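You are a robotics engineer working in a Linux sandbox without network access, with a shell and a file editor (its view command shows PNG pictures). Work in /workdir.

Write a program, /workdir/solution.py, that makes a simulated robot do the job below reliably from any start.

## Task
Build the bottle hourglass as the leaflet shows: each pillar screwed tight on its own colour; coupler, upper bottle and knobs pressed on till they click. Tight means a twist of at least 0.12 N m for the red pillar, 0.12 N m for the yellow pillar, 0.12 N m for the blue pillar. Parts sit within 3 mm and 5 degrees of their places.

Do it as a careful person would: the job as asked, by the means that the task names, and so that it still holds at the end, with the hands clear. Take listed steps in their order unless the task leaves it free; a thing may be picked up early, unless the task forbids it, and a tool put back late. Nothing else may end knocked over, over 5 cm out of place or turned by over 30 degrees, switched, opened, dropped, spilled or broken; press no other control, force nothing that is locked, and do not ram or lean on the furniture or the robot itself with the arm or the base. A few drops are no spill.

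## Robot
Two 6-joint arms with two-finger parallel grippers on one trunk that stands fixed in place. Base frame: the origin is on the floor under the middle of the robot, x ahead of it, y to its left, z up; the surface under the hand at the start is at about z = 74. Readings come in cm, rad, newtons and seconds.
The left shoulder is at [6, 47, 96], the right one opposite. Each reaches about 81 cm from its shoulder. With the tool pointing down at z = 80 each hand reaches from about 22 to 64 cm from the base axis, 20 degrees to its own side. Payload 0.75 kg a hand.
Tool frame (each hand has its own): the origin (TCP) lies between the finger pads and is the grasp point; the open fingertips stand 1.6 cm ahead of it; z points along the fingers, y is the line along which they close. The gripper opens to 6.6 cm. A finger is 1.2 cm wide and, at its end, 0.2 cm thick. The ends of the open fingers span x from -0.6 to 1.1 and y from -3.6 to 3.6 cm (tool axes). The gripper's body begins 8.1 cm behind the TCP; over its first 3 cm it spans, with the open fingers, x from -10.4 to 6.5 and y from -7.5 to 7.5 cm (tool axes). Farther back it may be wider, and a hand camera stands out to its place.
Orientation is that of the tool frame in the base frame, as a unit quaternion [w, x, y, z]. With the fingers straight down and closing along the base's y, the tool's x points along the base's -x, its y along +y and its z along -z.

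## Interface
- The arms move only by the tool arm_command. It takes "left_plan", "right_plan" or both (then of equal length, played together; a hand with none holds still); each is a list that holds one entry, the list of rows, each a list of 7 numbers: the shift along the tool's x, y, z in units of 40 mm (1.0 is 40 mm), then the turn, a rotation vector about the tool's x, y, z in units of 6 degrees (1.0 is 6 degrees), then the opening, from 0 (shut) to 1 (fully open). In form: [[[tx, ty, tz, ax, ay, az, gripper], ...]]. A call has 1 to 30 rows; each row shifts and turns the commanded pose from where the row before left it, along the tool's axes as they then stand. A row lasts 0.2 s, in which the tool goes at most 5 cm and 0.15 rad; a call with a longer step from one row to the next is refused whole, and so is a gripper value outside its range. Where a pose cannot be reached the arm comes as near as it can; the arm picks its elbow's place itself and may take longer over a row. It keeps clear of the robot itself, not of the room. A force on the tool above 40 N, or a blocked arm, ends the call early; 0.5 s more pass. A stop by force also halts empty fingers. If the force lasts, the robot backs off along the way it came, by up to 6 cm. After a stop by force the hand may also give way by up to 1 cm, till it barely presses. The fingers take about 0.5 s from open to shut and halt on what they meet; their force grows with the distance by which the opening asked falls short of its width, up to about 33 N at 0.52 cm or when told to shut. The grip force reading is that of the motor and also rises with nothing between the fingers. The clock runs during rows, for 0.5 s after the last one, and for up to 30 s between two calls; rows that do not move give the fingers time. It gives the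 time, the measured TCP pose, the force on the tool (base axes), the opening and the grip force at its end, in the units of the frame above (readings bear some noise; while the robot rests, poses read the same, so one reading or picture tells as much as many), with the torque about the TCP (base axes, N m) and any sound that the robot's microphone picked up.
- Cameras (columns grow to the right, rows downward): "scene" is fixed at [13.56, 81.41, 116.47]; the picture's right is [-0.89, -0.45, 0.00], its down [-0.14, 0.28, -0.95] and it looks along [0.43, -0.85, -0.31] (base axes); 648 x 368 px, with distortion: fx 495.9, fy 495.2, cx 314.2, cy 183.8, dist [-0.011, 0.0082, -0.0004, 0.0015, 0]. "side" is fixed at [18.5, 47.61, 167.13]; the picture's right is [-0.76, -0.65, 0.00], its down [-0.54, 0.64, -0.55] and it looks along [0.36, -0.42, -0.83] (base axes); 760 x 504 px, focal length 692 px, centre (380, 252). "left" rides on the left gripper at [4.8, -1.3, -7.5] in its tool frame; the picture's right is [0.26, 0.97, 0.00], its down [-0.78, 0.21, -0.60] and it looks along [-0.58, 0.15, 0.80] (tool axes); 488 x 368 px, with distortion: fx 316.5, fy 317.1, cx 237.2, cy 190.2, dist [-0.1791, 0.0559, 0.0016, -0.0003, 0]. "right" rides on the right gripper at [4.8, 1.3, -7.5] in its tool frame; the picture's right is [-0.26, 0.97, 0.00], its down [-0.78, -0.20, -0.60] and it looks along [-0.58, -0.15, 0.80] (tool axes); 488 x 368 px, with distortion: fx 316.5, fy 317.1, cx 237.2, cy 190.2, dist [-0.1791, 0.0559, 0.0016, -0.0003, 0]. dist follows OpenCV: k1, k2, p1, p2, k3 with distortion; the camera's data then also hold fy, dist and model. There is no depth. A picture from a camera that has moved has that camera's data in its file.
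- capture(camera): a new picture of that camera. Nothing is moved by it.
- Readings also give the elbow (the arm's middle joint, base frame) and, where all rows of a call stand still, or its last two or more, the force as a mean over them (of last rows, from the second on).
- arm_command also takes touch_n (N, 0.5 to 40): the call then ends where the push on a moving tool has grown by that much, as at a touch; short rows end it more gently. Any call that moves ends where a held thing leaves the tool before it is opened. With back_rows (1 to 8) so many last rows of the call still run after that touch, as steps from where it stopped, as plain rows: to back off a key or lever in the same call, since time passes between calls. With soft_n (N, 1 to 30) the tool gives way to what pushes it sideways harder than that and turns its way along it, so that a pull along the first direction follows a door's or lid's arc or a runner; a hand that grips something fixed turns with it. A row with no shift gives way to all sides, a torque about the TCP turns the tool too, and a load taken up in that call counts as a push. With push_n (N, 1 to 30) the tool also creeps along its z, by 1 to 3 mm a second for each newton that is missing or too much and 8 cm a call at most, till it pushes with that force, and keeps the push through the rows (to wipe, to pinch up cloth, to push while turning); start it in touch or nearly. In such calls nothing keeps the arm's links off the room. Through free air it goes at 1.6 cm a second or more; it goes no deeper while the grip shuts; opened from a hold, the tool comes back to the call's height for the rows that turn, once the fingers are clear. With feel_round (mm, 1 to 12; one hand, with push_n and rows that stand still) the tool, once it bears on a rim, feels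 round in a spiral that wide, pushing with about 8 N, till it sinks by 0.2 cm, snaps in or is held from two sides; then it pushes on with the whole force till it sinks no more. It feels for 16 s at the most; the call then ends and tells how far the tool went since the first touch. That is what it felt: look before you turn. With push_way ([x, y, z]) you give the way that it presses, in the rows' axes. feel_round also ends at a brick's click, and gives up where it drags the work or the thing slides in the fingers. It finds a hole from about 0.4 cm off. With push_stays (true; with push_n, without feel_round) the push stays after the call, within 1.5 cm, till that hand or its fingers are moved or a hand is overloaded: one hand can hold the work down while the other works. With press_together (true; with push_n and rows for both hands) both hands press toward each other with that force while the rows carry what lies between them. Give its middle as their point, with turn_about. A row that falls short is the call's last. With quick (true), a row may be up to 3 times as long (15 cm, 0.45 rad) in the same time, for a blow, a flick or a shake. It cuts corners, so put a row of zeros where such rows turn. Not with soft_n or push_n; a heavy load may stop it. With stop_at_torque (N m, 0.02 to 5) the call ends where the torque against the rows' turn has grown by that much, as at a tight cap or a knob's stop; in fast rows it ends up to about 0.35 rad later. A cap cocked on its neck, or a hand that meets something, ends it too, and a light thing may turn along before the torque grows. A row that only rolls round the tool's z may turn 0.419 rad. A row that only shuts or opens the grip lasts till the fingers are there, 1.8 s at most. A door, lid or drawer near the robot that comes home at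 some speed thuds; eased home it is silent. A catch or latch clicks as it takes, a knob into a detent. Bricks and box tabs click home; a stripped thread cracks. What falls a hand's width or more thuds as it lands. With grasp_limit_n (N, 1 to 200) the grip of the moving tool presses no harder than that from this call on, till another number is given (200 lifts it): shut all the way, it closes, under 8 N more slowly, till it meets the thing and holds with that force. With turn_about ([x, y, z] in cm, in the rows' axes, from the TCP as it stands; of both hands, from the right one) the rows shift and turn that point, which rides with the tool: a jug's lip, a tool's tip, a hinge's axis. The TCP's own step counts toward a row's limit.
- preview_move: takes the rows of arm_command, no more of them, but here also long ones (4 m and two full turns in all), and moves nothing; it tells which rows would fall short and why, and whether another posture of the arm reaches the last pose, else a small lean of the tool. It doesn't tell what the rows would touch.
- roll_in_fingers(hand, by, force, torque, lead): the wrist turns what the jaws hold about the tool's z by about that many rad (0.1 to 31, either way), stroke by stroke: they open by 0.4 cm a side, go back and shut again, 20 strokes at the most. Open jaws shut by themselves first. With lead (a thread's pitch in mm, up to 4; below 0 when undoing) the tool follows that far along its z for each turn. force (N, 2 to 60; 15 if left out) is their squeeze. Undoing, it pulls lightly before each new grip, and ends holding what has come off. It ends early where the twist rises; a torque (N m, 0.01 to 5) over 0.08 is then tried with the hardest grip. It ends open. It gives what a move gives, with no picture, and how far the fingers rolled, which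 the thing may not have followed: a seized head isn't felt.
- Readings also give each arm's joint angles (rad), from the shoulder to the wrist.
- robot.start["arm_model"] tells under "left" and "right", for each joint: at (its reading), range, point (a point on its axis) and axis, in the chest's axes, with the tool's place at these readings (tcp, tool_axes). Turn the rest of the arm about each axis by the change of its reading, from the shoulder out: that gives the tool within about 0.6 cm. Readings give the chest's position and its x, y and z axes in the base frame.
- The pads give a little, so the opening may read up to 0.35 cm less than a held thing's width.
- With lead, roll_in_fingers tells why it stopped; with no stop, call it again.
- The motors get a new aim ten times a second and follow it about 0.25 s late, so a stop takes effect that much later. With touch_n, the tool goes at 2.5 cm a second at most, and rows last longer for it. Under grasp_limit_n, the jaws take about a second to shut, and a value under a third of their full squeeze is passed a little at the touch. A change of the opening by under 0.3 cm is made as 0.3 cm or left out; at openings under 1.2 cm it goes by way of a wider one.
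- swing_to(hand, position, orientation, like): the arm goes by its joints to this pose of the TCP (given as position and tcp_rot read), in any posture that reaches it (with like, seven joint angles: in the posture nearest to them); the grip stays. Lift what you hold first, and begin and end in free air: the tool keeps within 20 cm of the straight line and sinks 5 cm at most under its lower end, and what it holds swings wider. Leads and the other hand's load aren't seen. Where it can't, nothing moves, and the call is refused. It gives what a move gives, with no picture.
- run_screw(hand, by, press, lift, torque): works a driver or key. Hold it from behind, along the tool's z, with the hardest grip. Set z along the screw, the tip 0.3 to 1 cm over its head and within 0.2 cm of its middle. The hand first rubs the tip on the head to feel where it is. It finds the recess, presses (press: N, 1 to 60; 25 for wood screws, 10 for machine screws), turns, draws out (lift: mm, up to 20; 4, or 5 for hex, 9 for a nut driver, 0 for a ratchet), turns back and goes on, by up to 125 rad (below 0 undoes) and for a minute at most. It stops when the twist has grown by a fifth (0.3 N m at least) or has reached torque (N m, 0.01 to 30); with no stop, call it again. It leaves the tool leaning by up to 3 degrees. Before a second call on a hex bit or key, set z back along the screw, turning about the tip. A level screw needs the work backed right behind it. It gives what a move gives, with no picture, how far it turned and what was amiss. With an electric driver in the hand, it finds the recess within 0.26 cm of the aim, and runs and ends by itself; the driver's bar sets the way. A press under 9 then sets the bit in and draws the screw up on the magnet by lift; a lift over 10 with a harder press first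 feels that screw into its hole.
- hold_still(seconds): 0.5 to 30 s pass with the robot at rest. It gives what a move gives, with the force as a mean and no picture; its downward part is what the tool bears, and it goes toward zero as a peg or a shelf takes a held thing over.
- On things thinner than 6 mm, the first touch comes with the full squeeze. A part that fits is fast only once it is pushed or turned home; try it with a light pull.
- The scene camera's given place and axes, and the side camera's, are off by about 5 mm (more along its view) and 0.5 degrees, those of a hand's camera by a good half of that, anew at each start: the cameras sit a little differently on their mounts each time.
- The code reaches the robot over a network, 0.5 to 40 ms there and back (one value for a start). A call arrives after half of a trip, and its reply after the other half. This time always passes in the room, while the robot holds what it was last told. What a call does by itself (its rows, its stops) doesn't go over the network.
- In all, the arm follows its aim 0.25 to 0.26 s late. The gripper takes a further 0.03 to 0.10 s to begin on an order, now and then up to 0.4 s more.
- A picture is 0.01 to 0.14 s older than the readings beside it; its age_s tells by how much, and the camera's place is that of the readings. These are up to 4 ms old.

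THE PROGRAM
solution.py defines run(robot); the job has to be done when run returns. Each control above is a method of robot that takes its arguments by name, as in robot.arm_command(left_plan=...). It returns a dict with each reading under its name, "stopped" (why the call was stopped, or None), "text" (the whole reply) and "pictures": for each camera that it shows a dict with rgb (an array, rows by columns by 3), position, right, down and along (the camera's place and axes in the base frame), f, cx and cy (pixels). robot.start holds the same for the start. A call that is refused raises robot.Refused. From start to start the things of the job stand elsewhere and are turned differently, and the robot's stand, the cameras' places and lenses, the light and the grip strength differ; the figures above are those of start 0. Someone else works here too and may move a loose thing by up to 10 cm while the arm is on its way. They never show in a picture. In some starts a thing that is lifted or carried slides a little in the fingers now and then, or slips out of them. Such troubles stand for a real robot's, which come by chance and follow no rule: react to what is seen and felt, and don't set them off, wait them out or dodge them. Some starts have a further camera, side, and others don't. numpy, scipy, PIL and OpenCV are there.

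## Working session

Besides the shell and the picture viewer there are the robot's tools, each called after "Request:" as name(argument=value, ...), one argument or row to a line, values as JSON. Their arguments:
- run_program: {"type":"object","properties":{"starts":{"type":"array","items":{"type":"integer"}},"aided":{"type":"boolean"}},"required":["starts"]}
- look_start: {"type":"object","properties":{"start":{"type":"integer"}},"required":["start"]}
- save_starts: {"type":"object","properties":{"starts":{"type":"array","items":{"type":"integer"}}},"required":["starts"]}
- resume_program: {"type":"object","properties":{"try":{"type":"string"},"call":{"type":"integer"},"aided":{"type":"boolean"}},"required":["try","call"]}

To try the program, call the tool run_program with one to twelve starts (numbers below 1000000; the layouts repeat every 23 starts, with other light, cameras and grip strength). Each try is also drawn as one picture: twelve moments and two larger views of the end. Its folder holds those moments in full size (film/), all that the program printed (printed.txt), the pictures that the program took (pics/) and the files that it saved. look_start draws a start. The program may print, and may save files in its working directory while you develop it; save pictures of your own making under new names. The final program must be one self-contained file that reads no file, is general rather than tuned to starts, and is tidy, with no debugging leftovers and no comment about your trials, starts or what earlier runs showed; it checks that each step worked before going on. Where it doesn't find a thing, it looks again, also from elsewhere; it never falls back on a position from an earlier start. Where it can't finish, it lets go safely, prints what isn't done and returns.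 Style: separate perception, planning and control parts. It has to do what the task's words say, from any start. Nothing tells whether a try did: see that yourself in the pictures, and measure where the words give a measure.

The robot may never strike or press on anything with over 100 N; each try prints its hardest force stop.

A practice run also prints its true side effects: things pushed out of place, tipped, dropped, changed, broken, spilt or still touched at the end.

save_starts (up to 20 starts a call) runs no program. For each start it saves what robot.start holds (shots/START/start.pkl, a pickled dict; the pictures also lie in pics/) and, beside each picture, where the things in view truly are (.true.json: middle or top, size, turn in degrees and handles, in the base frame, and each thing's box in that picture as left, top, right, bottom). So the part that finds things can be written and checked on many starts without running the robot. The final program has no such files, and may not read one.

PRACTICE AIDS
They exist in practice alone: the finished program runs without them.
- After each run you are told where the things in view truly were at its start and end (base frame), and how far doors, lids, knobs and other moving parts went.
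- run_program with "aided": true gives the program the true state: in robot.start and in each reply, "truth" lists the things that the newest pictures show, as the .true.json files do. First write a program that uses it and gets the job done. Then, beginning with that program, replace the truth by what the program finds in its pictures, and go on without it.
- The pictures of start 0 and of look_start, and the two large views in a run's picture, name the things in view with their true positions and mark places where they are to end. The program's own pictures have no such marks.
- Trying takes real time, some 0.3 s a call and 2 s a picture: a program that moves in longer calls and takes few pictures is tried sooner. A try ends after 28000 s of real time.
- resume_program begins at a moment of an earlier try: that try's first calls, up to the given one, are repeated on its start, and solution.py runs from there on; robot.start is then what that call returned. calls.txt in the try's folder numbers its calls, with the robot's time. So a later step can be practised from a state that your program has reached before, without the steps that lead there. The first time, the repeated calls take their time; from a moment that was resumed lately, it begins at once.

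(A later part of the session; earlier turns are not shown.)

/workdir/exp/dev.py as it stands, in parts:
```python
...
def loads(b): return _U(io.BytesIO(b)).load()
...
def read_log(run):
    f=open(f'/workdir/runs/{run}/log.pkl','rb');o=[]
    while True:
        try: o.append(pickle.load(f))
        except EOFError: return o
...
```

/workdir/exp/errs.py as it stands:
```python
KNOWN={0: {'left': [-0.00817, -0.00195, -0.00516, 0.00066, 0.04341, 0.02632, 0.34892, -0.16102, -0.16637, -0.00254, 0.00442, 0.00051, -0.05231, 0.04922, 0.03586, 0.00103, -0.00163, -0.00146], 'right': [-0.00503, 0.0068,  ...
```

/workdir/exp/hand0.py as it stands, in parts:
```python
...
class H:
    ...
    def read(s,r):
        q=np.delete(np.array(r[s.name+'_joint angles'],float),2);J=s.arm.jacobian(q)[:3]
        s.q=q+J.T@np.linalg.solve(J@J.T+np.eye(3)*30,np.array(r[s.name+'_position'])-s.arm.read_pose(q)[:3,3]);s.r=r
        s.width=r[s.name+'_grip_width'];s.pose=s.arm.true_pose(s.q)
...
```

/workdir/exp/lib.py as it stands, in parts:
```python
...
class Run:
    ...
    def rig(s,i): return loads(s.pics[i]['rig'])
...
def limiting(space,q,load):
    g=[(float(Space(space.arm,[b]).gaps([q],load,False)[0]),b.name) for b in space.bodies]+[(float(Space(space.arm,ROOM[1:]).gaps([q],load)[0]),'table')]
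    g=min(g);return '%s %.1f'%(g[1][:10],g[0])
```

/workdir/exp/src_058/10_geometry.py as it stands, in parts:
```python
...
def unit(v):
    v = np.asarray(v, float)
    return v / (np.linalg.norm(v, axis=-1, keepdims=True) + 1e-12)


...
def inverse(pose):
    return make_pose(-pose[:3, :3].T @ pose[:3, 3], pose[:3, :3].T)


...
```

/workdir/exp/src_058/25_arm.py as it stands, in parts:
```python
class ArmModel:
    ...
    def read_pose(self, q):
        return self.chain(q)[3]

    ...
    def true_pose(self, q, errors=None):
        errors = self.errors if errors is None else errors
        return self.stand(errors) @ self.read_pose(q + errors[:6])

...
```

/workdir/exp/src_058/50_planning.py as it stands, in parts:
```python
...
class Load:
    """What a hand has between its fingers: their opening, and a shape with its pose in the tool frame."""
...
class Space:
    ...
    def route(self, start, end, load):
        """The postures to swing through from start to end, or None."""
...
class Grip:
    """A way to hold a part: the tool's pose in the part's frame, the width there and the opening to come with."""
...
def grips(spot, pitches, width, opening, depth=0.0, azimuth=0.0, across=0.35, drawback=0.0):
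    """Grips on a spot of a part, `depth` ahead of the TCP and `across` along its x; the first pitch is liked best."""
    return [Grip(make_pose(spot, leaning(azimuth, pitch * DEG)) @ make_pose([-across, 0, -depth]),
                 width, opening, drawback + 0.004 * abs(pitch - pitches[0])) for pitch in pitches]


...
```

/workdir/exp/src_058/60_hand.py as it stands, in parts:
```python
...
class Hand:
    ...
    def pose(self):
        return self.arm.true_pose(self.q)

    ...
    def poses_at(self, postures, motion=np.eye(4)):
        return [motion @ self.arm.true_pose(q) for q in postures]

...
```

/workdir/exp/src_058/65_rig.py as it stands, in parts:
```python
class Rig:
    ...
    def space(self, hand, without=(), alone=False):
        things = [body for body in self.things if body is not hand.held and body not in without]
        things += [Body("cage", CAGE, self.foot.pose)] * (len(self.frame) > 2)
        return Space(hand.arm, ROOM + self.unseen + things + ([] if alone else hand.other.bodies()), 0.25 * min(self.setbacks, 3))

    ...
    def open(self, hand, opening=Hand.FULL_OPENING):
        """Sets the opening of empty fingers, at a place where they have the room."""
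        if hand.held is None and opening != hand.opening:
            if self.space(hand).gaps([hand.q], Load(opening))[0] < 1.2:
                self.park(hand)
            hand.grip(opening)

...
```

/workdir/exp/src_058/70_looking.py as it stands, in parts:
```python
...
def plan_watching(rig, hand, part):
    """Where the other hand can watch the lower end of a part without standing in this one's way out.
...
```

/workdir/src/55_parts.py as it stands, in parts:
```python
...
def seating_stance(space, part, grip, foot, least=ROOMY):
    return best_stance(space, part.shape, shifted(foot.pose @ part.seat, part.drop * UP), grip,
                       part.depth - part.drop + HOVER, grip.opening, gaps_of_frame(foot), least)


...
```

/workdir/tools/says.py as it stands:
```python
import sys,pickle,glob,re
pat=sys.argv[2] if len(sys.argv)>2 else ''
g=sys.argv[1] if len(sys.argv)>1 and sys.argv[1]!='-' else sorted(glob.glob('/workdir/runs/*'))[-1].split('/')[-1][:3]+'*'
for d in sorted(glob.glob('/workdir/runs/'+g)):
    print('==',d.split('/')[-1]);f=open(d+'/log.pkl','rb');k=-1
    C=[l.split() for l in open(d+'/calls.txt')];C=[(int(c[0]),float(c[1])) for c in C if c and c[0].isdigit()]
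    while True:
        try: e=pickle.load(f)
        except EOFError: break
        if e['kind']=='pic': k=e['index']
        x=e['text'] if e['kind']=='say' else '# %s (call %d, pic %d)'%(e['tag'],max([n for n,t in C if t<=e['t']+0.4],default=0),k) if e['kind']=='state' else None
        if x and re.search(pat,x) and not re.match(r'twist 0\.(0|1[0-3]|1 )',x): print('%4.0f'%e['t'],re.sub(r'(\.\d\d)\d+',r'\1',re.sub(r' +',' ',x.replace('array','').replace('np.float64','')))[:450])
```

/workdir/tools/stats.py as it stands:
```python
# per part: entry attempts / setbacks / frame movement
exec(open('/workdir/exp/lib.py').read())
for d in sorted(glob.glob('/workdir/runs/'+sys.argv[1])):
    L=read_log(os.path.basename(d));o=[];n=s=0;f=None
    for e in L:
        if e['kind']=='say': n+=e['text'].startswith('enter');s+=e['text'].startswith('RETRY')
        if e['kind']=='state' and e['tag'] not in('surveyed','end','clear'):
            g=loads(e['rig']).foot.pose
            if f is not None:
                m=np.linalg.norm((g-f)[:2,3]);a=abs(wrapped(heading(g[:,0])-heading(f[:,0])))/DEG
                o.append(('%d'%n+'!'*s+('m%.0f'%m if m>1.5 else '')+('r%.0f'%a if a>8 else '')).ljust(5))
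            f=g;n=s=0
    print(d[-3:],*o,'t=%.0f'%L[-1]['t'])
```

```bash
cd /workdir && sed -n '90,171p' src/40_survey.py; cat exp/lib.py | head -120; cat exp/dev.py exp/g1.py exp/tail.py
```

```text
def candidates(pictures, shape, rotations, area, things, count):
    """The likeliest resting bodies of a shape that are not among the things, each with its score."""
    found, stilts = [], 0.9 * (shape is YOKE)
    for _, spot, rotation in sweep(pictures, shape, rotations, area):
        body = Body("", shape, resting(shape, rotation, spot, floor_under(spot, things) + stilts))
        if len(found) < count and not overlaps(body, things + [other for _, other in found]):
            found.append((settle(pictures, body, things, [0.4, 0.4, 0.03 + stilts, 0.005, 0.005, 0.07]), body))
    return [(score, body) for score, body in found if not overlaps(body, things)]


def find_tray(pictures, side, things):
    """The fittings of the tray on one side, or none if the pictures do not show it."""
    turns = [about_z(angle * DEG) for angle in range(-21, 22, 3)]
    best = SURE, None
    for _, spot, rotation in sweep(pictures, TRAY, turns, [(46, 62), sorted((8 * side, 40 * side))], 0.5)[:3]:
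        tray = Body("tray", TRAY, resting(TRAY, rotation, spot, TABLE))
        score = [settle(pictures, tray, things, [0.5, 0.5, 0.03, 0.002, 0.002, 0.05]) for _ in range(2)][-1]
        best = max(best, (score, tray.pose), key=lambda trial: trial[0])
    return [] if best[1] is None else [Body(b.name, b.shape, best[1] @ b.pose) for b in TRAY_FITTINGS[side]]


def colour_cast(pictures, floor):
    """A camera's gains for red, green and blue, from the grey floor of a tray."""
    points = transform(floor.pose, floor.shape.points)
    colours = np.vstack([sample(picture.rgb, picture.project(points)[None])[0, picture.shows(points)] + 1 for picture in pictures])
    return np.median(colours / colours[:, 1:2], axis=0)


def find_parts(pictures, parts, area, things):
    """Gives parts the poses that together explain the pictures best; those not found get None."""
    choices = []
    for shape in dict.fromkeys(part.shape for part in parts):
        alike = [part for part in parts if part.shape is shape]
        found = candidates(pictures, shape, standing_turns(shape), area, things, 2 * len(alike) + 2)
        if sum(score > SURE for score, _ in found) < len(alike):
            found += candidates(pictures, shape, lying_turns(shape), area, things, len(alike) + 2)
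        found = [(score - LIKELY, body) for score, body in found if score > LIKELY]
        choices.append((alike, list(itertools.combinations(found + [(0, None)] * len(alike), len(alike)))))
    plans = [(0, [])]
    clash = functools.cache(lambda a, b: a is not None and b is not None and overlaps(a, [b]))
    for _, options in choices:
        plans = [(total + sum(score for score, _ in option), bodies + [body for _, body in option])
                 for total, bodies in plans for option in options]
        plans = [plan for plan in plans if not any(clash(*pair) for pair in itertools.combinations(plan[1], 2))]
        plans = sorted(plans, key=lambda plan: -plan[0])[:60]
    for part, body in zip([part for alike, _ in choices for part in alike], plans[0][1]):
        part.pose = None if body is None else body.pose


def axis_by_hole(pictures, knob, things):
    """The knob's axis for which the pictures best show a dark spot at its hole; it is the longer the darker that is."""
    axes = unit(np.random.default_rng(0).normal(size=(900, 3)))
    mouths, darkness = knob.middle - axes * KNOB.height / 2, np.zeros(len(axes))
    for picture in pictures:
        facing = np.sum(unit(mouths - picture.camera[:3, 3]) * axes, axis=1)
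        seen = (facing > 0.35) & picture.shows(mouths, opaque(things))
        if seen.any():
            brightness = np.log(sample(cv2.blur(picture.rgb.sum(2), (3, 3)), picture.project(mouths)[None])[0] + 20)
            darkness += seen * facing * (np.median(brightness[seen]) - brightness - 0.45)
    return unit(np.exp(10 * (darkness - darkness.max())) @ axes) * max(darkness.max(), 0.01)


def examine(pictures, part, things):
    """Fits a loose part to close pictures, trying a small one every way up; gives the share of its edges found."""
    shape, floor, cameras = part.shape, floor_under(part.middle, things), 1.7 * Fit.CAMERA_SPREAD
    others = [body for body in things if body is not part]
    Fit(pictures, [Guess([part], np.array([0.5, 0.5, 0.15, 0.05, 0.05, 0.05]))], others, cameras).run()
    turns, axis = [np.eye(3), about_y(np.pi), *lying_turns(shape)] * (shape in (KNOB, COUPLER, LOWER_CUP)), np.zeros(3)
    if shape is KNOB:
        axis = axis_by_hole(pictures, part, others)
        turns += [aligning(UP, unit(unit(axis) + rise * UP)) for rise in (0, 0.3, -0.3)]
    poses = [part.pose] + [resting(shape, rotation, part.middle, floor) for rotation in turns]
    trials = [Guess([Body(part.name, shape, pose)], np.array([0.2, 0.2, 0.1, 0.15, 0.15, 0.15])) for pose in poses]
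    for guess in trials:
        copies = [copy.copy(picture) for picture in pictures]
        for reach in (6, 1):
            Fit(copies, [guess], others).run(reach)
    best = max(trials, key=lambda guess: np.sum(guess.support - 0.45) + 10 * axis @ guess.bodies[0].pose[:3, 2])
    part.pose = best.bodies[0].pose
    if tilt_of(part.pose) < (15 if shape is KNOB else 4) * DEG:
        part.pose = turned_about(part.pose, part.middle, aligning(part.pose[:3, 2], UP))
    return share_found(best)
import glob,pickle,sys,json,os,time
for _f in sorted(glob.glob('/workdir/src/[0-8]*.py'))+['/workdir/exp/dev.py']: exec(compile(open(_f).read(),_f,'exec'))
sys.path.insert(0,'/workdir/tools'); from mont import mont
def load_start(s): return pickle.load(open(f'/workdir/shots/{s}/start.pkl','rb'))
def proj(pic,Pc):
    x=Pc[...,0]/Pc[...,2];y=Pc[...,1]/Pc[...,2];k1,k2,p1,p2,_=pic.get('dist',np.zeros(5));r=x*x+y*y;f=1+k1*r+k2*r*r
    return np.stack([pic['f']*(x*f+2*p1*x*y+p2*(r+2*x*x))+pic['cx'],pic.get('fy',pic['f'])*(y*f+p1*(r+2*y*y)+2*p2*x*y)+pic['cy']],-1)
def plane(P,o,ex,ey,xr,yr,ppc,step=1,gamma=0.65):
    xs=np.arange(xr[0],xr[1],1/ppc);ys=np.arange(yr[1],yr[0],-1/ppc);uv=P.project(o+xs[None,:,None]*ex+ys[:,None,None]*ey).astype(np.float32)
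    im=cv2.remap(np.ascontiguousarray(P.raw[...,::-1]),uv[...,0],uv[...,1],cv2.INTER_CUBIC);im=(255*(im/255.)**gamma).astype(np.uint8);ov=im.copy()
    for x in np.arange(np.ceil(xr[0]/step)*step,xr[1],step):
        u=int(round((x-xr[0])*ppc));cv2.line(ov,(u,0),(u,2000),(255,255,0),1);cv2.putText(im,'%g'%x,(u+2,12),0,0.35,(0,0,255),1)
    for y in np.arange(np.ceil(yr[0]/step)*step,yr[1],step):
        u=int(round((yr[1]-y)*ppc));cv2.line(ov,(0,u),(2000,u),(255,255,0),1);cv2.putText(im,'%g'%y,(2,u-2),0,0.35,(0,0,255),1)
    return cv2.addWeighted(im,0.8,ov,0.2,0)
exec(open('/workdir/exp/errs.py').read())
def arms(s):
    st=load_start(s);A={h:ArmModel(h,st) for h in('left','right')}
    for h in A: A[h].errors=np.array(KNOWN[s][h])
    return A
def mkpic(data,arm,q,rb=()):
    P=Picture(data,arm,q,list(rb));P.raw=data['rgb'];return P
def pic004(name,A):
    p=json.load(open(f'/workdir/runs/004_start0/pics/{name}.json'));p['rgb']=cv2.imread(f'/workdir/runs/004_start0/pics/{name}.png')[...,::-1].copy()
    a=A[name.split('_')[1]];C=camera_pose(p);q=min(a.readings_for(C@inverse(a.mount)),key=lambda q:abs(q[3])+0.3*abs(q[5]))
    return mkpic(p,a,q)
def draw(P,bodies,scale=2,others=None,flip=True,crop=None,step=4.0,gamma=0.8):
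    im=cv2.resize((255*(np.clip(P.raw,0,255)/255.)**gamma).astype(np.uint8)[...,::-1],None,fx=scale,fy=scale,interpolation=cv2.INTER_CUBIC)
    for b in bodies:
        if isinstance(b.shape,Convex): continue
        e=P.edges(b,bodies if others is None else others,step)
        for u in P.project(e.points): cv2.circle(im,tuple(np.round(((u+0.5)*scale-0.5)*8).astype(int).tolist()),int(3+1.5*scale),(0,255,0),-1,cv2.LINE_AA,3)
    if crop is not None:
        c=np.round(P.project(crop[0])*scale).astype(int);h=int(crop[1]*scale*P.focal[0]/np.linalg.norm(crop[0]-P.camera[:3,3]))
        im=cv2.getRectSubPix(im,(2*h,2*h),tuple(c.astype(float)))
        if len(crop)>2: im=cv2.resize(im,(crop[2],crop[2]),interpolation=cv2.INTER_AREA)
    return np.ascontiguousarray(im[::-1,::-1]) if flip and P.camera[2,1]>0 else im
def log(run): return pickle.load(open(f'/workdir/runs/{run}/log.pkl','rb'))
class Run:
    def __init__(s,name):
        s.name=name=os.path.basename(glob.glob('/workdir/runs/'+name)[-1]);s.log=read_log(name);s.pics=[e for e in s.log if e['kind']=='pic'];s.start=int(name.split('start')[1])
        s.files=[f for f in sorted(glob.glob(f'/workdir/runs/{name}/pics/*.png'),key=lambda f:int(os.path.basename(f).split('_')[0])) if not os.path.basename(f).startswith('000_') and 'scene' not in f and 'side' not in f][-len(s.pics):]
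    def rig(s,i): return loads(s.pics[i]['rig'])
    def state(s,tag): return loads([e for e in s.log if e['kind']=='state' and e['tag']==tag][-1]['rig'])
    def pic(s,i,errors_of=None):
        e=s.pics[i];rig=s.rig(i);h=getattr(rig,e['h'])
        if errors_of:
            for a,b in zip(rig.hands,errors_of.hands): a.arm.errors=b.arm.errors
        P=mkpic(dict(e['pic'],rgb=cv2.imread(s.files[i])[...,::-1].copy()),h.arm,h.q,[b for b in h.bodies() if b.name=='finger']+h.other.bodies());P.rig=rig;P.truth=e['truth'];P.index=i;return P
    def says(s):
        for e in s.log:
            if e['kind']=='say': print('%6.1f'%e['t'],e['text'])
def truth0(s):
    o={}
    for f in glob.glob(f'/workdir/shots/{s}/pics/*.true.json'):
        for t in json.load(open(f))['things']: o[t['name'],tuple(t['centre'])]=t
    return list(o.values())
def align(R,rig=None):
    """true base -> calibrated frame, from the foot at start"""
    rig=rig or R.state('end');f=tr(truth0(R.start%23),'foot');p=rig.calibration.places[0]
    d=wrapped(p[2]-(f[2]+90)*DEG)
    y=np.mean([-h.arm.side*h.arm.errors[0]+h.arm.errors[11] for h in rig.hands])
    return make_pose([*p[:2],0],about_z(0.5*d))@make_pose([-f[0][0],-f[0][1],0])
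SURVEYS=['024_start0','024_start8']+['025_start%d'%s for s in (26,28,37,39,40,19,21,1,2,11)]
def call_of(run,t):
    import re
    L=[l for l in open(f'/workdir/runs/{run}/calls.txt')]
    return L
def limiting(space,q,load):
    g=[(float(Space(space.arm,[b]).gaps([q],load,False)[0]),b.name) for b in space.bodies]+[(float(Space(space.arm,ROOM[1:]).gaps([q],load)[0]),'table')]
    g=min(g);return '%s %.1f'%(g[1][:10],g[0])


import pickle,io,os,traceback,time
np.set_printoptions(precision=2,suppress=True,linewidth=200)
class DEV: rig=None;robot=None;f=None;npic=0;names=None
def _names():
    if DEV.names is None:
        N={}
        for k,v in list(globals().items()):
            if isinstance(v,(Lathe,Plate,Convex)): N['S:'+k]=v
        for k,v in PILLARS.items(): N['P:'+k]=v
        for k,sd in (('FRAME_TRAY',1),('BOTTLE_TRAY',-1)):
            for i,b in enumerate(TRAY_FITTINGS[sd]): N['T:%s%d'%(k,i)]=b.shape
        for k,v in list(globals().items()):
            if isinstance(v,type) and v.__module__==Hand.__module__: N['C:'+k]=v
        N['U']=Rig.UNSEEN;DEV.names=N
    return DEV.names
class _P(pickle.Pickler):
    def persistent_id(s,o):
        if o is DEV.robot and o is not None: return 'robot'
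        if isinstance(o,Gripper): return 'G:%d'%o.side
        return s.ids.get(id(o))
_grip=functools.cache(lambda s:Gripper(s))
class _U(pickle.Unpickler):
    def persistent_load(s,k):
        if k=='robot': return DEV.robot
        if k[:2]=='G:': return _grip(int(k[2:]))
        return _names()[k]
def dumps(o):
    b=io.BytesIO();p=_P(b);p.ids={id(v):k for k,v in _names().items()};p.dump(o);return b.getvalue()
Rig.setbacks=0
def loads(b): return _U(io.BytesIO(b)).load()
def note(**e):
    if DEV.f is None: DEV.f=open('log.pkl','wb')
    pickle.dump(e,DEV.f);DEV.f.flush()
def say(*a): note(kind='say',text=' '.join(str(x) for x in a),t=DEV.rig.left.reply['t'] if DEV.rig else 0)
_call=Hand.call
def _logged(self,control,**a):
    try: _call(self,control,**a)
    except Setback as e: say('SETBACK',e);raise
    finally:
        self.reply={k:v for k,v in self.reply.items() if k not in('pictures','truth','arm_model')};self.other.reply=self.reply
        note(kind='swing' if 'position' in a else 'rows',h=self.name,q=self.q,qc=self.q if 'position' in a else self.aim,goal=self.goal,pose=self.pose,r=self.reply)
Hand.call=_logged
_shoot=Hand.shoot
def _shot(self):
    cap=self.robot.capture;got={}
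    class Spy:
        Refused=self.robot.Refused
        def capture(s,**a): got.update(cap(**a));return got
    r,self.robot=self.robot,Spy()
    try: P=_shoot(self)
    finally: self.robot=r
    P.index=DEV.npic;P.truth=DEV.truth=got.get('truth');d=got['pictures'][self.name]
    for h in DEV.rig.hands: h.reply={k:v for k,v in h.reply.items() if k not in('pictures','truth','arm_model')}
    note(kind='pic',index=DEV.npic,h=self.name,t=self.reply['t'],pic={k:v for k,v in d.items() if k!='rgb'},truth=got.get('truth'),rig=dumps(DEV.rig));DEV.npic+=1
    return P
Hand.shoot=_shot
_init=Rig.__init__
def _rinit(self,robot):
    DEV.robot=robot;_init(self,robot);DEV.rig=self
Rig.__init__=_rinit
def checkpoint(tag,obj=None): note(kind='state',tag=tag,t=DEV.rig.left.reply['t'],rig=dumps(DEV.rig),obj=dumps(obj))
def read_log(run):
    f=open(f'/workdir/runs/{run}/log.pkl','rb');o=[]
    while True:
        try: o.append(pickle.load(f))
        except EOFError: return o
def restore(robot,run):
    DEV.robot=robot;e=[e for e in read_log(run) if 'rig' in e and e['t']<=robot.start['t']+0.01][-1]
    rig=DEV.rig=loads(e['rig'])
    for h in rig.hands: h.take_readings(robot.start)
    print('restored',e['kind'],e.get('tag'),e['t'],robot.start['t']);return rig
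def tr(truth,name,near=None):
    c=[t for t in truth or [] if name in t['name']]
    if near is not None: c.sort(key=lambda t:np.linalg.norm(np.array(t['centre'])-near))
    return c and (np.array(c[0]['centre']),c[0]['tilt'],c[0]['yaw'])
def true_bodies(truth,M):
    B=[]
    for t in truth:
        n=t['name'];c=np.array(t['centre'],float);R=about_z((t["yaw"]-90*(3<t["tilt"]<177))*DEG)@about_y(t["tilt"]*DEG)
        sh=PILLARS[n.split()[0]] if 'pillar' in n else {'hourglass foot':FOOT,'brass collar':COLLAR,'three-armed yoke':YOKE,'cork cup':LOWER_CUP if t['tilt']<90 else UPPER_CUP,'sand-filled mini bottle':SAND_BOTTLE,'ball knob':KNOB,'neck coupler':COUPLER,'empty mini bottle':EMPTY_BOTTLE}[n]
        if sh is UPPER_CUP: R=R@about_y(np.pi)
        if sh in(FOOT,YOKE): R=R@about_z(np.pi/2)
        if sh is YOKE: c=c-1.3*R[:,0]
        b=Body(n,sh,M@make_pose(c-R[:,2]*sh.height/2,R));b.tilted=R[2,2]<0.99;B.append(b)
    return B
def truth0(s):
    import glob,json
    o={}
    for f in glob.glob(f'/workdir/shots/{s}/pics/*.true.json'):
        for t in json.load(open(f))['things']: o[t['name'],tuple(t['centre'])]=t
    return list(o.values())
def alignment(rig,start):
    f=tr(truth0(start%23),'foot');p=rig.calibration.places[0];d=wrapped(p[2]-(f[2]+90)*DEG)
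    return make_pose([*p[:2],0],about_z(0.5*d))@make_pose([-f[0][0],-f[0][1],0])
def guarded(f):
    def run(robot):
        try: f(robot)
        except Exception as e:
            tb=traceback.format_exc();say('EXC',tb[-420:].replace('\n',' / '))
        say('cpu',time.process_time());checkpoint('end')
    return run
def restore_at(robot,run):
    rig=restore(robot,run)
    for e in read_log(run):
        if 'r' in e and e['r']['t']<=robot.start['t']+0.05: h=getattr(rig,e['h']);h.aim,h.goal=e['qc'],e['goal']
    return rig
def report(rig,tag):
    t=DEV.robot.capture(camera='scene').get('truth') or [];note(kind='capture')
    f=tr(t,'foot');say('TRUTH',tag,f,[(x['name'][:8],(np.array(x['centre'])-f[0]).round(2).tolist(),x['tilt'])+(x['yaw']-f[2],)*('pillar' in x['name']) for x in t if f and np.linalg.norm(np.array(x['centre'])[:2]-f[0][:2])<8 and 'foot' not in x['name'] and (tag=='all' or any(w in x['name'] for w in tag.split()[:2] if len(w)>2))])
def resume(robot):
    import glob
    DEV.robot=robot;C=[]
    for d in sorted(glob.glob('/workdir/runs/*'))[::-1]:
        if not os.path.exists(d+'/log.pkl') or int(os.path.basename(d)[:3])<28: continue
        try: L=read_log(os.path.basename(d))
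        except Exception: continue
        for e in L:
            if e['kind']=='state' and abs(e['t']-robot.start['t'])<2.5 and e['tag']!='end':
                rig=loads(e['rig']);C.append((max(np.abs(np.delete(robot.start[h.name+'_joint angles'],2)-h.q).max() for h in rig.hands),len(C),d,e['tag'],rig))
        if C and min(C)[0]<0.004: break
    miss,_,d,tag,rig=min(C);DEV.rig=rig;print('resumed',d,tag,round(miss,4));assert miss<0.05
    for h in rig.hands: h.take_readings(robot.start)
    for h in rig.hands:
        if h.play.terms.shape[1]==4: o=h.play;h.play=JointPlay(h.arm);h.play.terms[:,:4]=o.terms;h.play.covariance[:,:4,:4]=o.covariance
    for old,new in zip(rig.parts,leaflet(rig.foot)):
        for k in ('grips','depth','force','clicks','lean','drop','handles')+('seat',)*(old not in rig.frame): setattr(old,k,getattr(new,k))
    return rig,tag
Hand.attempts=0
def run(robot):
    rig,tag=resume(robot) if robot.start['t']>5 else (Rig(robot),'start')
    rig.setbacks=0;rig.loose={p for p in rig.loose if p.shape not in(COUPLER,EMPTY_BOTTLE)}
    weak=globals().get('WEAK') and int(robot.start['left_position'][0]*100)%WEAK==0;say('weak',weak)
    for p in rig.parts:
        if p.clicks and weak: p.force=5.5
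    S=[('start',None),('surveyed',lambda:(persist(rig,look_round),say('missing',[p.name for p in rig.parts if p.pose is None]))),('calibrated',lambda:(persist(rig,place_foot),say('foot',rig.foot.pose[:2,3],np.array(rig.calibration.surprises).round(0))))]
    for p in rig.parts:
        S+=[('mounted '+p.name,lambda p=p:(persist(rig,fit_up_to,p),report(rig,p.name)))]
    S+=[('clear',lambda:(persist(rig,clear_hands),report(rig,'all')))]
    tag=tag.replace('tight','mounted')
    for name,f in S[[n for n,_ in S].index(tag)+1:]:
        f();checkpoint(name)
        if name==globals().get('UNTIL'): break
run=guarded(run)
run=guarded(run)
```

```bash
cd /workdir && python tools/says.py 058_start476 | tail -60 | cut -c1-220
```

```text
1082 land [-0.09 -0.05 0. ] 0.16
1085 land [ 0.02 -0.09 0. ] 0.50
1087 land [0.07 0.04 0. ] 0.39
1088 enter [0. 0. 0.] [-0.01 0.01 -0.6 ]
1090 press 2.0 [-0.04 0.03 -0.33] [-5. 8.8 -2.1] 1.88 
1095 sight [(801, 0.8), (148, 0.68)]
1095 seated collar on the yellow pillar 0.67 [-0.02 0.1 -0.03] 0.43
1095 TRUTH collar on the yellow pillar [] []
1095 # mounted collar on the yellow pillar (call 823, pic 204)
1113 took collar on the blue pillar 1.85 1.8 70 0.28
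1117 sight [(296, 0.69), (116, 0.66)]
1117 bring [ 0.21 -0.09 -0.1 -0.01 0.01 -0. ]
1130 sight [(1210, 0.75), (211, 0.79), (207, 0.66)]
1136 land [-0.04 -0.1 0. ] 0.25
1139 land [-0.04 -0.01 0. ] 0.13
1140 enter [0. 0. 0.] [ 0.03 -0.02 -0.42]
1142 press 2.0 [-0.09 0.09 -0.26] [-4.4 7.4 -2.9] 1.85 
1146 sight [(766, 0.75), (144, 0.69)]
1146 seated collar on the blue pillar 0.68 [-0.02 -0.01 0.02] 0.79
1146 TRUTH collar on the blue pillar [] []
1146 # mounted collar on the blue pillar (call 862, pic 214)
1167 took knob on the red pillar 2.02 2.0 75 0.75
1172 sight [(784, 0.69), (73, 0.84)]
1172 bring [ 0.08 0.05 -0.13 -0. -0. -0. ]
1187 sight [(1728, 0.72), (222, 0.76), (177, 0.67)]
1194 land [0.12 0.1 0. ] 0.02
1197 land [-0.02 -0.05 0. ] 0.03
1198 enter [0. 0. 0.] [ 0.16 -0.11 -0.16]
1200 stir [ 0. 0.06 -0.5 ] [ 1.7 -4.8 1.3]
1205 press 14 [-0.04 0.08 0.01] [ 0.9 -2.5 14.5] 2.0 snap
1210 sight [(1187, 0.72), (125, 0.78)]
1210 seated knob on the red pillar 0.78 [-0.02 0.03 0.1 ] 1.77
1210 TRUTH knob on the red pillar [] []
1210 # mounted knob on the red pillar (call 908, pic 224)
1235 took knob on the yellow pillar 2.06 2.0 75 0.63
1239 sight [(148, 0.69), (76, 0.77)]
1239 bring [ 0.01 0.06 -0.29 0. 0. -0. ]
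1241 sight [(139, 0.69), (76, 0.8)]
1241 bring [-0.04 0.04 -0. -0. -0. 0. ]
1248 SETBACK the right arm was stopped (right hand): the force on the tool passed its limit at 73 N (the readings are from after the stop) (hand on the other arm); the commanded pose is now the measured one
1248 RETRY the right arm was stopped (right hand): the force on the tool passed its limit at 73 N (the readings are from after the stop) (hand on the other arm); the commanded pose is now the measured one
1254 sight [(267, 0.13), (87, 0.57)]
1267 RETRY the foot is not to be seen
1270 sight [(454, 0.12), (87, 0.52)]
1283 RETRY the foot is not to be seen
1287 SETBACK the left arm was stopped (left hand): the force on the tool passed its limit at 55 N (the readings are from after the stop); the commanded pose is now the measured one
1287 RETRY the left arm was stopped (left hand): the force on the tool passed its limit at 55 N (the readings are from after the stop); the commanded pose is now the measured one
1292 SETBACK the left arm was stopped (left hand): the force on the tool passed its limit at 52 N (the readings are from after the stop); the commanded pose is now the measured one
1292 RETRY the left arm was stopped (left hand): the force on the tool passed its limit at 52 N (the readings are from after the stop); the commanded pose is now the measured one
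1295 SETBACK the left arm was stopped (left hand): the force on the tool passed its limit at 40 N (the readings are from after the stop); the commanded pose is now the measured one
1295 RETRY the left arm was stopped (left hand): the force on the tool passed its limit at 40 N (the readings are from after the stop); the commanded pose is now the measured one
1298 SETBACK the left arm was stopped (left hand): the force on the tool passed its limit at 52 N (the readings are from after the stop); the commanded pose is now the measured one
1298 RETRY the left arm was stopped (left hand): the force on the tool passed its limit at 52 N (the readings are from after the stop); the commanded pose is now the measured one
1300 SETBACK the left arm was stopped (left hand): the force on the tool passed its limit at 54 N (the readings are from after the stop); the commanded pose is now the measured one
1300 RETRY the left arm was stopped (left hand): the force on the tool passed its limit at 54 N (the readings are from after the stop); the commanded pose is now the measured one
1300 EXC ^^^^^^^^^^ / File "solution.py", line 2549, in _logged / try: _call(self,control,**a) / ~~~~~^^^^^^^^^^^^^^^^^^ / File "solution.py", line 1657, in call / raise Setback(f"the {self.name} arm was {self.reply['sto
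1300 cpu 202.75
1300 # end (call 974, pic 246)
1300 cpu 202.76
1300 # end (call 974, pic 246)
```

```bash
cd /workdir && python tools/stats.py '058*' | cut -c1-250; python tools/says.py '058*' 'RETRY|SETBACK' | cut -c1-170
```

```text
460 1     2     1     1     1     1     1     1     1     1     1     1     1     1     1     t=1319
462 1     1     2     1     1     1     1     1     1     1     1     1     1     1     1     t=1439
464 1     2     5!    1     1     1     1     1     1     1     1     t=1216
465 1     2     1     1     1     1     1     1     1     1     1     1     1     1     1     t=1351
466 3     1     1     2     1     1     1     1     1     1     1     1     1     1     1     t=1458
471 4!    2     1     2!!!  1     1     1     1     1     1     1     1     1     1     1     t=1537
472 6!    1     1     1     1     1     1     1     1     t=1156
473 1     1     2     1!    1     1     1     1     1     1     1     1     1     1     1     t=1411
474 2     1     1     1     1     1     1     1     1     1     1     1     1     1     1     t=1407
476 4!    1     1     1     1     1     1     1     1     1     1     1     1     t=1300
== 058_start460
 748 SETBACK the left arm refused a move: it found no way there; nothing moved
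== 058_start462
  43 RETRY the foot is not to be seen
 512 SETBACK the left arm refused a move: it found no way there; nothing moved
 677 SETBACK the right arm refused a move: it found no way there; nothing moved
 787 SETBACK the right arm refused a move: it found no way there; nothing moved
== 058_start464
 571 RETRY the blue pillar does not go onto its seat
 732 SETBACK the right arm refused a move: it found no way there; nothing moved
1192 RETRY the collar on the blue pillar cannot be taken as it lies
1194 RETRY the collar on the blue pillar cannot be taken as it lies
1197 RETRY the collar on the blue pillar cannot be taken as it lies
1200 RETRY the collar on the blue pillar cannot be taken as it lies
1204 RETRY the collar on the blue pillar cannot be taken as it lies
1208 RETRY the collar on the blue pillar cannot be taken as it lies
1213 RETRY the collar on the blue pillar cannot be taken as it lies
1216 RETRY the collar on the blue pillar cannot be taken as it lies
== 058_start465
1296 SETBACK the left arm refused a move: it found no way there; nothing moved
== 058_start466
 706 SETBACK the right arm refused a move: it found no way there; nothing moved
== 058_start471
 216 RETRY the red pillar does not go onto its seat
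 687 SETBACK the right arm refused a move: it found no way there; nothing moved
 704 RETRY the lower cup cannot be seated as it is held
 740 RETRY the lower cup cannot be seated as it is held
 764 SETBACK the right arm refused a move: it found no way there; nothing moved
 784 RETRY the lower cup cannot be seated as it is held
== 058_start472
 245 RETRY the red pillar does not go onto its seat
 571 SETBACK the left arm refused a move: it found no way there; nothing moved
 735 SETBACK the right arm refused a move: it found no way there; nothing moved
1102 RETRY the collar on the red pillar cannot be taken as it lies
1104 RETRY the collar on the red pillar cannot be taken as it lies
1108 RETRY the collar on the red pillar cannot be taken as it lies
1113 RETRY the collar on the red pillar cannot be taken as it lies
1118 RETRY the collar on the red pillar cannot be taken as it lies
1128 RETRY something keeps the fingers from the collar on the red pillar
1146 RETRY something keeps the fingers from the collar on the red pillar
1156 RETRY the collar on the red pillar cannot be taken as it lies
== 058_start473
 478 SETBACK the left arm refused a move: it found no way there; nothing moved
 665 SETBACK the right arm refused a move: it found no way there; nothing moved
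 674 SETBACK the right arm refused a move: it found no way there; nothing moved
 686 RETRY the lower cup cannot be seated as it is held
1057 SETBACK the right arm refused a move: it found no way there; nothing moved
1059 SETBACK the right arm refused a move: it found no way there; nothing moved
== 058_start474
 482 SETBACK the left arm refused a move: it found no way there; nothing moved
 636 SETBACK the right arm refused a move: it found no way there; nothing moved
 715 SETBACK the right arm refused a move: it found no way there; nothing moved
1259 SETBACK the left arm refused a move: it found no way there; nothing moved
== 058_start476
 219 RETRY the red pillar does not go onto its seat
 783 SETBACK the right arm refused a move: it found no way there; nothing moved
1248 SETBACK the right arm was stopped (right hand): the force on the tool passed its limit at 73 N (the readings are from after the stop) (hand on the other arm); the co
1248 RETRY the right arm was stopped (right hand): the force on the tool passed its limit at 73 N (the readings are from after the stop) (hand on the other arm); the comm
1267 RETRY the foot is not to be seen
1283 RETRY the foot is not to be seen
1287 SETBACK the left arm was stopped (left hand): the force on the tool passed its limit at 55 N (the readings are from after the stop); the commanded pose is now the me
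1287 RETRY the left arm was stopped (left hand): the force on the tool passed its limit at 55 N (the readings are from after the stop); the commanded pose is now the meas
1292 SETBACK the left arm was stopped (left hand): the force on the tool passed its limit at 52 N (the readings are from after the stop); the commanded pose is now the me
1292 RETRY the left arm was stopped (left hand): the force on the tool passed its limit at 52 N (the readings are from after the stop); the commanded pose is now the meas
1295 SETBACK the left arm was stopped (left hand): the force on the tool passed its limit at 40 N (the readings are from after the stop); the commanded pose is now the me
1295 RETRY the left arm was stopped (left hand): the force on the tool passed its limit at 40 N (the readings are from after the stop); the commanded pose is now the meas
1298 SETBACK the left arm was stopped (left hand): the force on the tool passed its limit at 52 N (the readings are from after the stop); the commanded pose is now the me
1298 RETRY the left arm was stopped (left hand): the force on the tool passed its limit at 52 N (the readings are from after the stop); the commanded pose is now the meas
1300 SETBACK the left arm was stopped (left hand): the force on the tool passed its limit at 54 N (the readings are from after the stop); the commanded pose is now the me
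1300 RETRY the left arm was stopped (left hand): the force on the tool passed its limit at 54 N (the readings are from after the stop); the commanded pose is now the meas
```

```bash
cd /workdir && python tools/span.py 058_start476 1236 1256 | cut -c1-260; cat tools/span.py; ls runs/058_start476 runs/058_start476/film
```

```text
1237 l rows [58.13 35.54 79.74] lag 5 40 13 -4 2 -3 F -2 0 -6 w 2.06  
1239 l swing [ 33.44  -0.66 101.9 ] lag 0 0 0 0 0 0 F 0 1 -5 w 2.07  
pic 229 left
    sight [(148, 0.69), (76, 0.77)]
    bring [ 0.01  0.06 -0.29  0.    0.   -0.  ]
1241 l swing [ 33.76  -0.49 101.33] lag 0 0 0 0 0 0 F 1 -2 4 w 2.07  
pic 230 left
    sight [(139, 0.69), (76, 0.8)]
    bring [-0.04  0.04 -0.   -0.   -0.    0.  ]
1244 l rows [34.03 -0.97 99.05] lag 4 9 -1 -4 4 0 F 0 -2 4 w 2.07  
1245 r swing [ 21.99  -0.8  102.41] lag 0 0 0 0 0 0 F -1 8 -4 w 6.59  
1246 r swing [ 21.84  -0.52 110.23] lag 0 0 0 0 0 0 F 0 0 -4 w 6.59  
    SETBACK the right arm was stopped (right hand): the force on the tool passed its limit at 73 N (the readings are from after the stop) (hand 
1248 r swing [ 28.43  -7.13 108.36] lag 0 0 0 0 0 0 F -1 0 2 w 6.59 stopped (right hand): the force on the tool passed its limit at 73 N (the readings are from after the stop) (hand on the other arm); the commanded pose is now the measured one snap
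    RETRY the right arm was stopped (right hand): the force on the tool passed its limit at 73 N (the readings are from after the stop) (hand on
1250 l rows [34.33  0.13 98.43] lag 0 60 42 -9 2 6 F -2 3 -25 w 1.86  
1252 r swing [ 30.08 -32.88 106.3 ] lag 0 0 0 0 0 0 F 5 4 5 w 6.59  
1254 l swing [33.31 -0.59 99.9 ] lag 0 0 0 0 0 0 F 10 -17 -2 w 1.85  
pic 231 left
    sight [(267, 0.13), (87, 0.57)]
exec(open('/workdir/exp/lib.py').read())
R=Run(sys.argv[1]);a,b=float(sys.argv[2]),float(sys.argv[3]);pt=np.array(eval(sys.argv[4])) if len(sys.argv)>4 else FINGERTIPS
import re
for e in R.log:
    t=e['t'] if 't' in e else e.get('r',{}).get('t',-1)
    if a<=t<=b:
        if e['kind']=='pic': print('pic',e['index'],e['h'])
        elif e['kind']=='say': print('   ',re.sub(r'(\.\d\d)\d+',r'\1',e['text'])[:140])
        elif 'r' in e: r=e['r'];h=e['h'];print('%.0f'%r['t'],h[0],e['kind'][:5],transform(e['pose'],pt).round(2),'lag',*(1000*(e['q']-e['qc'])).round(0).astype(int),'F',*np.round(r[h+'_wrist_force']).astype(int),'w',r[h+'_grip_width'],r['stopped'] or '',r.get('heard',''))
runs/058_start476:
calls.txt
film
film.png
log.pkl
pics
printed.txt
solution.py

runs/058_start476/film:
00_0s.png
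01_56s.png
02_121s.png
03_172s.png
04_267s.png
05_401s.png
06_607s.png
07_746s.png
08_870s.png
09_943s.png
10_1149s.png
11_1301s.png
```

```bash
cd /workdir && cat > exp/p1.py <<'E'
exec(open('/workdir/exp/lib.py').read())
R=Run('058_start476');rig=R.rig(230)
E=[e for e in R.log if 'r' in e and 1243<e['r']['t']<1249]
for e in E: print(e['kind'],e['h'],e['r']['t'],e['q'],e['goal'],e['pose'][:3,3])
print(E[-1]['r']['text'][:900])
rig.left.q=E[0]['q'];rig.left.held.pose=rig.left.pose@rig.left.hold
print('before',rig.right.q)
sp=rig.space(rig.right);L=Load(6.6)
qs=[rig.right.q]+[e['q'] for e in E[1:]]
for a,b in zip(qs,qs[1:]):
    print('leg');
    for q in np.linspace(a,b,8): print(q,rig.right.arm.true_pose(q)[:3,3],limiting(sp,q,L))
E
python exp/p1.py; grep -n "swing" runs/058_start476/calls.txt | sed -n '1,3p'; awk '$0 ~ /124[0-9]\./' runs/058_start476/calls.txt | cut -c1-400
```

```text
rows left 1243.8 [ 1.02  0.53  1.01  0.05  1.35 -0.06] [ 1.02  0.51  0.96  0.05  1.42 -0.05] [ 34.01  -0.93 100.58]
swing right 1245.3 [ 1.68  0.38  1.91 -1.73  1.42  2.26] [ 1.61  0.65  1.63 -1.73  1.42  2.26] [ 20.55  -1.28 102.7 ]
swing right 1246.2 [ 1.68  0.24  1.84 -1.73  1.38  2.26] [ 1.68  0.38  1.91 -1.73  1.42  2.26] [ 20.43  -1.09 110.47]
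swing right 1248.2 [ 1.49  0.11  1.71 -1.16  1.31  1.88] [ 1.49  0.11  1.71 -1.16  1.31  1.88] [ 27.22  -7.27 109.3 ]
t: 1248.2
left_position: [34.53, -0.5, 98.07]
left_tcp_rot: [0.089, 0.505, 0.856, -0.066]
left_wrist_force: [-2.7, 3.9, -2.0]
left_wrist_torque: [-0.1, -0.12, -0.13]
left_grip_width: 1.89
left_gripper_force: 31.2
left_joint angles: [1.018, 0.565, 0.0, 1.025, 0.035, 1.335, -0.054]
left_elbow: [17.11, 29.02, 118.1]
right_position: [27.11, -7.29, 108.84]
right_tcp_rot: [0.526, 0.029, 0.848, 0.061]
right_wrist_force: [-0.7, 0.4, 2.1]
right_wrist_torque: [-0.1, 0.02, -0.09]
right_grip_width: 6.59
right_gripper_force: 0.1
right_joint angles: [1.487, 0.115, 0.0, 1.709, -1.159, 1.314, 1.881]
right_elbow: [6.79, -37.69, 125.09]
chest position: [0.01, -0.0, 96.0]
chest axes: [[1.0, 0.0001, 0.0], [-0.0001, 1.0, 0.0], [0.0, 0.0, 1.0]]
heard: snap
stops so far: 1, the hardest at 73 N
stopped (right hand): the force on the tool passed its limit at 73 N (the readings are from after the stop) (hand on t
before [ 1.61  0.64  1.64 -1.73  1.42  2.26]
leg
[ 1.61  0.64  1.64 -1.73  1.42  2.26] [23.15  3.91 98.01] yoke 2.4
[ 1.62  0.6   1.68 -1.73  1.42  2.26] [22.73  3.27 98.77] yoke 2.3
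[ 1.63  0.57  1.71 -1.73  1.42  2.26] [22.32  2.59 99.5 ] yoke 2.4
[ 1.64  0.53  1.75 -1.73  1.42  2.26] [ 21.93   1.87 100.21] arm 3.0
[ 1.65  0.49  1.79 -1.73  1.42  2.26] [ 21.56   1.13 100.88] arm 3.0
[ 1.66  0.46  1.83 -1.73  1.42  2.26] [ 21.2    0.35 101.52] arm 3.0
[ 1.67  0.42  1.87 -1.73  1.42  2.26] [ 20.87  -0.45 102.12] arm 3.0
[ 1.68  0.38  1.91 -1.73  1.42  2.26] [ 20.55  -1.28 102.7 ] arm 3.0
leg
[ 1.68  0.38  1.91 -1.73  1.42  2.26] [ 20.55  -1.28 102.7 ] arm 3.0
[ 1.68  0.36  1.9  -1.73  1.41  2.26] [ 20.52  -1.17 103.78] arm 3.0
[ 1.68  0.34  1.89 -1.73  1.41  2.26] [ 20.5   -1.08 104.87] arm 3.0
[ 1.68  0.32  1.88 -1.73  1.4   2.26] [ 20.48  -1.03 105.97] arm 3.0
[ 1.68  0.3   1.87 -1.73  1.4   2.26] [ 20.46  -1.   107.09] arm 3.0
[ 1.68  0.28  1.86 -1.73  1.39  2.26] [ 20.45  -1.   108.21] arm 3.0
[ 1.68  0.26  1.85 -1.73  1.39  2.26] [ 20.44  -1.03 109.33] arm 3.0
[ 1.68  0.24  1.84 -1.73  1.38  2.26] [ 20.43  -1.09 110.47] arm 3.0
leg
[ 1.68  0.24  1.84 -1.73  1.38  2.26] [ 20.43  -1.09 110.47] arm 3.0
[ 1.65  0.22  1.82 -1.65  1.37  2.2 ] [ 21.91  -2.08 110.34] hand 2.7
[ 1.62  0.21  1.8  -1.57  1.36  2.15] [ 23.22  -3.07 110.18] hand 1.7
[ 1.6   0.19  1.78 -1.49  1.35  2.1 ] [ 24.35  -4.03 109.99] hand 0.5
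[ 1.57  0.17  1.77 -1.4   1.34  2.04] [ 25.3   -4.94 109.79] hand -0.5
[ 1.54  0.15  1.75 -1.32  1.33  1.99] [ 26.09  -5.79 109.6 ] hand -1.0
[ 1.51  0.13  1.73 -1.24  1.32  1.93] [ 26.73  -6.57 109.43] hand -0.9
[ 1.49  0.11  1.71 -1.16  1.31  1.88] [ 27.22  -7.27 109.3 ] hand -0.6
3:3 4.3 s swing_to
4:4 5.6 s swing_to
6:6 7.0 s swing_to
927 1241.0 s swing_to
928 1241.0 s capture
929 1243.8 s arm_command
930 1245.3 s swing_to
931 1246.2 s swing_to
932 1248.2 s swing_to
```

```bash
cd /workdir && cat > exp/p1.py <<'E'
exec(open('/workdir/exp/lib.py').read())
R=Run('058_start476');rig=R.rig(230)
E=[e for e in R.log if 'r' in e and 1243<e['r']['t']<1249]
hand=rig.left;part=hand.held
grip, space = Grip(inverse(hand.hold), hand.width, part.grips[0].opening), rig.space(hand, alone=True)
stance = seating_stance(space, part, grip, rig.foot)
hand.way_out=hand.poses_at(stance.loaded)
rig.left.q=E[0]['q'];rig.left.held.pose=rig.left.pose@rig.left.hold
rig.open=lambda *a:None
P=plan_watching(rig,hand,part)
sp=rig.space(rig.right);L=Load(6.6)
print(rig.right.goal,P)
for p in P:
  rt=sp.route(rig.right.goal,p,L);print('route',rt)
  if rt and len(rt)>2:
    qs=rt[1:3]
    for a,b in zip(qs,qs[1:]):
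        for q in np.linspace(a,b,12): print(q,rig.right.arm.true_pose(q)[:3,3],limiting(sp,q,L))
E
python exp/p1.py
```

```text
[ 1.61  0.65  1.63 -1.73  1.42  2.26] [array([ 1.22,  0.18,  2.29,  0.63, -0.84, -0.38]), array([ 0.56,  0.66,  1.42,  1.43,  1.53, -2.09])]
route [array([ 1.68,  0.38,  1.91, -1.73,  1.42,  2.26]), array([ 1.68,  0.25,  1.84, -1.73,  1.39,  2.26]), array([ 1.22,  0.18,  2.29,  0.63, -0.84, -0.38])]
[ 1.68  0.25  1.84 -1.73  1.39  2.26] [ 20.5   -1.12 110.25] arm 3.0
[ 1.63  0.24  1.88 -1.52  1.18  2.02] [ 21.58  -1.32 103.69] arm 3.0
[ 1.59  0.24  1.92 -1.3   0.98  1.78] [21.1  -1.88 97.79] arm 3.0
[ 1.55  0.23  1.96 -1.09  0.78  1.54] [19.44 -2.32 93.11] arm 3.0
[ 1.51  0.22  2.   -0.87  0.58  1.3 ] [17.22 -2.29 90.  ] arm 3.0
[ 1.47  0.22  2.04 -0.66  0.38  1.06] [15.21 -1.63 88.56] robot plat 2.8
[ 1.43  0.21  2.09 -0.44  0.17  0.82] [14.12 -0.5  88.64] robot plat 2.4
[ 1.39  0.2   2.13 -0.23 -0.03  0.58] [14.51  0.74 89.88] arm 3.0
[ 1.35  0.2   2.17 -0.02 -0.23  0.34] [16.6   1.51 91.84] arm 3.0
[ 1.31  0.19  2.21  0.2  -0.43  0.1 ] [20.24  1.18 94.05] arm 3.0
[ 1.27  0.19  2.25  0.41 -0.63 -0.14] [24.93 -0.74 96.1 ] cage 3.0
[ 1.22  0.18  2.29  0.63 -0.84 -0.38] [29.88 -4.55 97.75] cage 2.9
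route [array([ 1.68,  0.5 ,  1.93, -1.73,  1.44,  2.26]), array([ 0.37,  0.03,  1.97,  1.43,  1.54, -2.09]), array([ 0.56,  0.66,  1.42,  1.43,  1.53, -2.09])]
[ 0.37  0.03  1.97  1.43  1.54 -2.09] [ 29.7  -16.43 110.19] arm 3.0
[ 0.39  0.09  1.92  1.43  1.54 -2.09] [ 30.66 -15.42 109.54] arm 3.0
[ 0.41  0.15  1.87  1.43  1.54 -2.09] [ 31.55 -14.38 108.79] arm 3.0
[ 0.42  0.2   1.82  1.43  1.53 -2.09] [ 32.39 -13.31 107.94] arm 3.0
[ 0.44  0.26  1.77  1.43  1.53 -2.09] [ 33.16 -12.23 107.01] arm 3.0
[ 0.46  0.32  1.72  1.43  1.53 -2.09] [ 33.86 -11.12 105.98] arm 3.0
[ 0.47  0.38  1.67  1.43  1.53 -2.09] [ 34.48 -10.01 104.87] arm 3.0
[ 0.49  0.43  1.62  1.43  1.53 -2.09] [ 35.02  -8.9  103.67] arm 3.0
[ 0.51  0.49  1.57  1.43  1.53 -2.09] [ 35.48  -7.78 102.39] arm 3.0
[ 0.53  0.55  1.52  1.43  1.53 -2.09] [ 35.85  -6.67 101.04] arm 3.0
[ 0.54  0.6   1.47  1.43  1.53 -2.09] [36.14 -5.58 99.61] finger 2.8
[ 0.56  0.66  1.42  1.43  1.53 -2.09] [36.33 -4.5  98.12] finger 2.6
```

```bash
cd /workdir && cat > exp/p2.py <<'E'
exec(open('/workdir/exp/lib.py').read())
D=[]
for d in sorted(glob.glob('/workdir/runs/05[78]*')):
    L=read_log(os.path.basename(d));rig=loads([e for e in L if 'rig' in e][-1]['rig']);last={};tprev=0;lastsay=''
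    calls={}
    for e in L:
        if e['kind']=='say': lastsay=e['text']
        if 'r' in e:
            h=e['h'];t=e['r']['t'];arm=getattr(rig,h).arm;o='left' if h=='right' else 'right'
            if e['kind']=='swing' and h in last and o in last and not e['r']['stopped']:
                a,b=last[h],e['q'];path=np.linspace(a,b,30);P=np.array([arm.read_pose(q)[:3,3] for q in path])
                sink=min(P[0,2],P[-1,2])-P[:,2].min();u=unit(P[-1]-P[0]);s=np.clip((P-P[0])@u,0,np.linalg.norm(P[-1]-P[0]));off=np.linalg.norm(P-P[0]-np.outer(s,u),axis=1).max()
                D.append(dict(run=d[-3:],t=t,dt=t-tprev,dq=b-a,sink=sink,off=off,len=np.linalg.norm(np.diff(P,axis=0),axis=1).sum(),refused=t==tprev,a=a,b=b,h=h,text=e['r']['text'][-150:],prev=prevkind))
            last[h]=e['q'];tprev=t;prevkind=e['kind']
        elif e['kind']=='pic': prevkind='pic'
pickle.dump(D,open('exp/swings.pkl','wb'));print(len(D))
import matplotlib;matplotlib.use('Agg');import matplotlib.pyplot as plt
f,ax=plt.subplots(1,2,figsize=(13,6));S=[d for d in D if d['prev']!='pic' and not d['refused']]
c=['r' if d['sink']>5 else 'm' if d['off']>20 else 'b' for d in S]
ax[0].scatter([np.abs(d['dq']).max() for d in S],[d['dt'] for d in S],c=c,s=6);ax[0].set_ylim(0,10)
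S=[d for d in D if d['refused']];print(len(S))
S=[d for d in D if not d['refused']];ax[1].scatter([d['sink'] for d in S],[d['off'] for d in S],s=5)
plt.savefig('v/a.png',dpi=70)
E
python exp/p2.py
```

```text
5547Traceback (most recent call last):
  File "/workdir/exp/p2.py", line 17, in <module>
    import matplotlib;matplotlib.use('Agg');import matplotlib.pyplot as plt
    ^^^^^^^^^^^^^^^^^
ModuleNotFoundError: No module named 'matplotlib'
```

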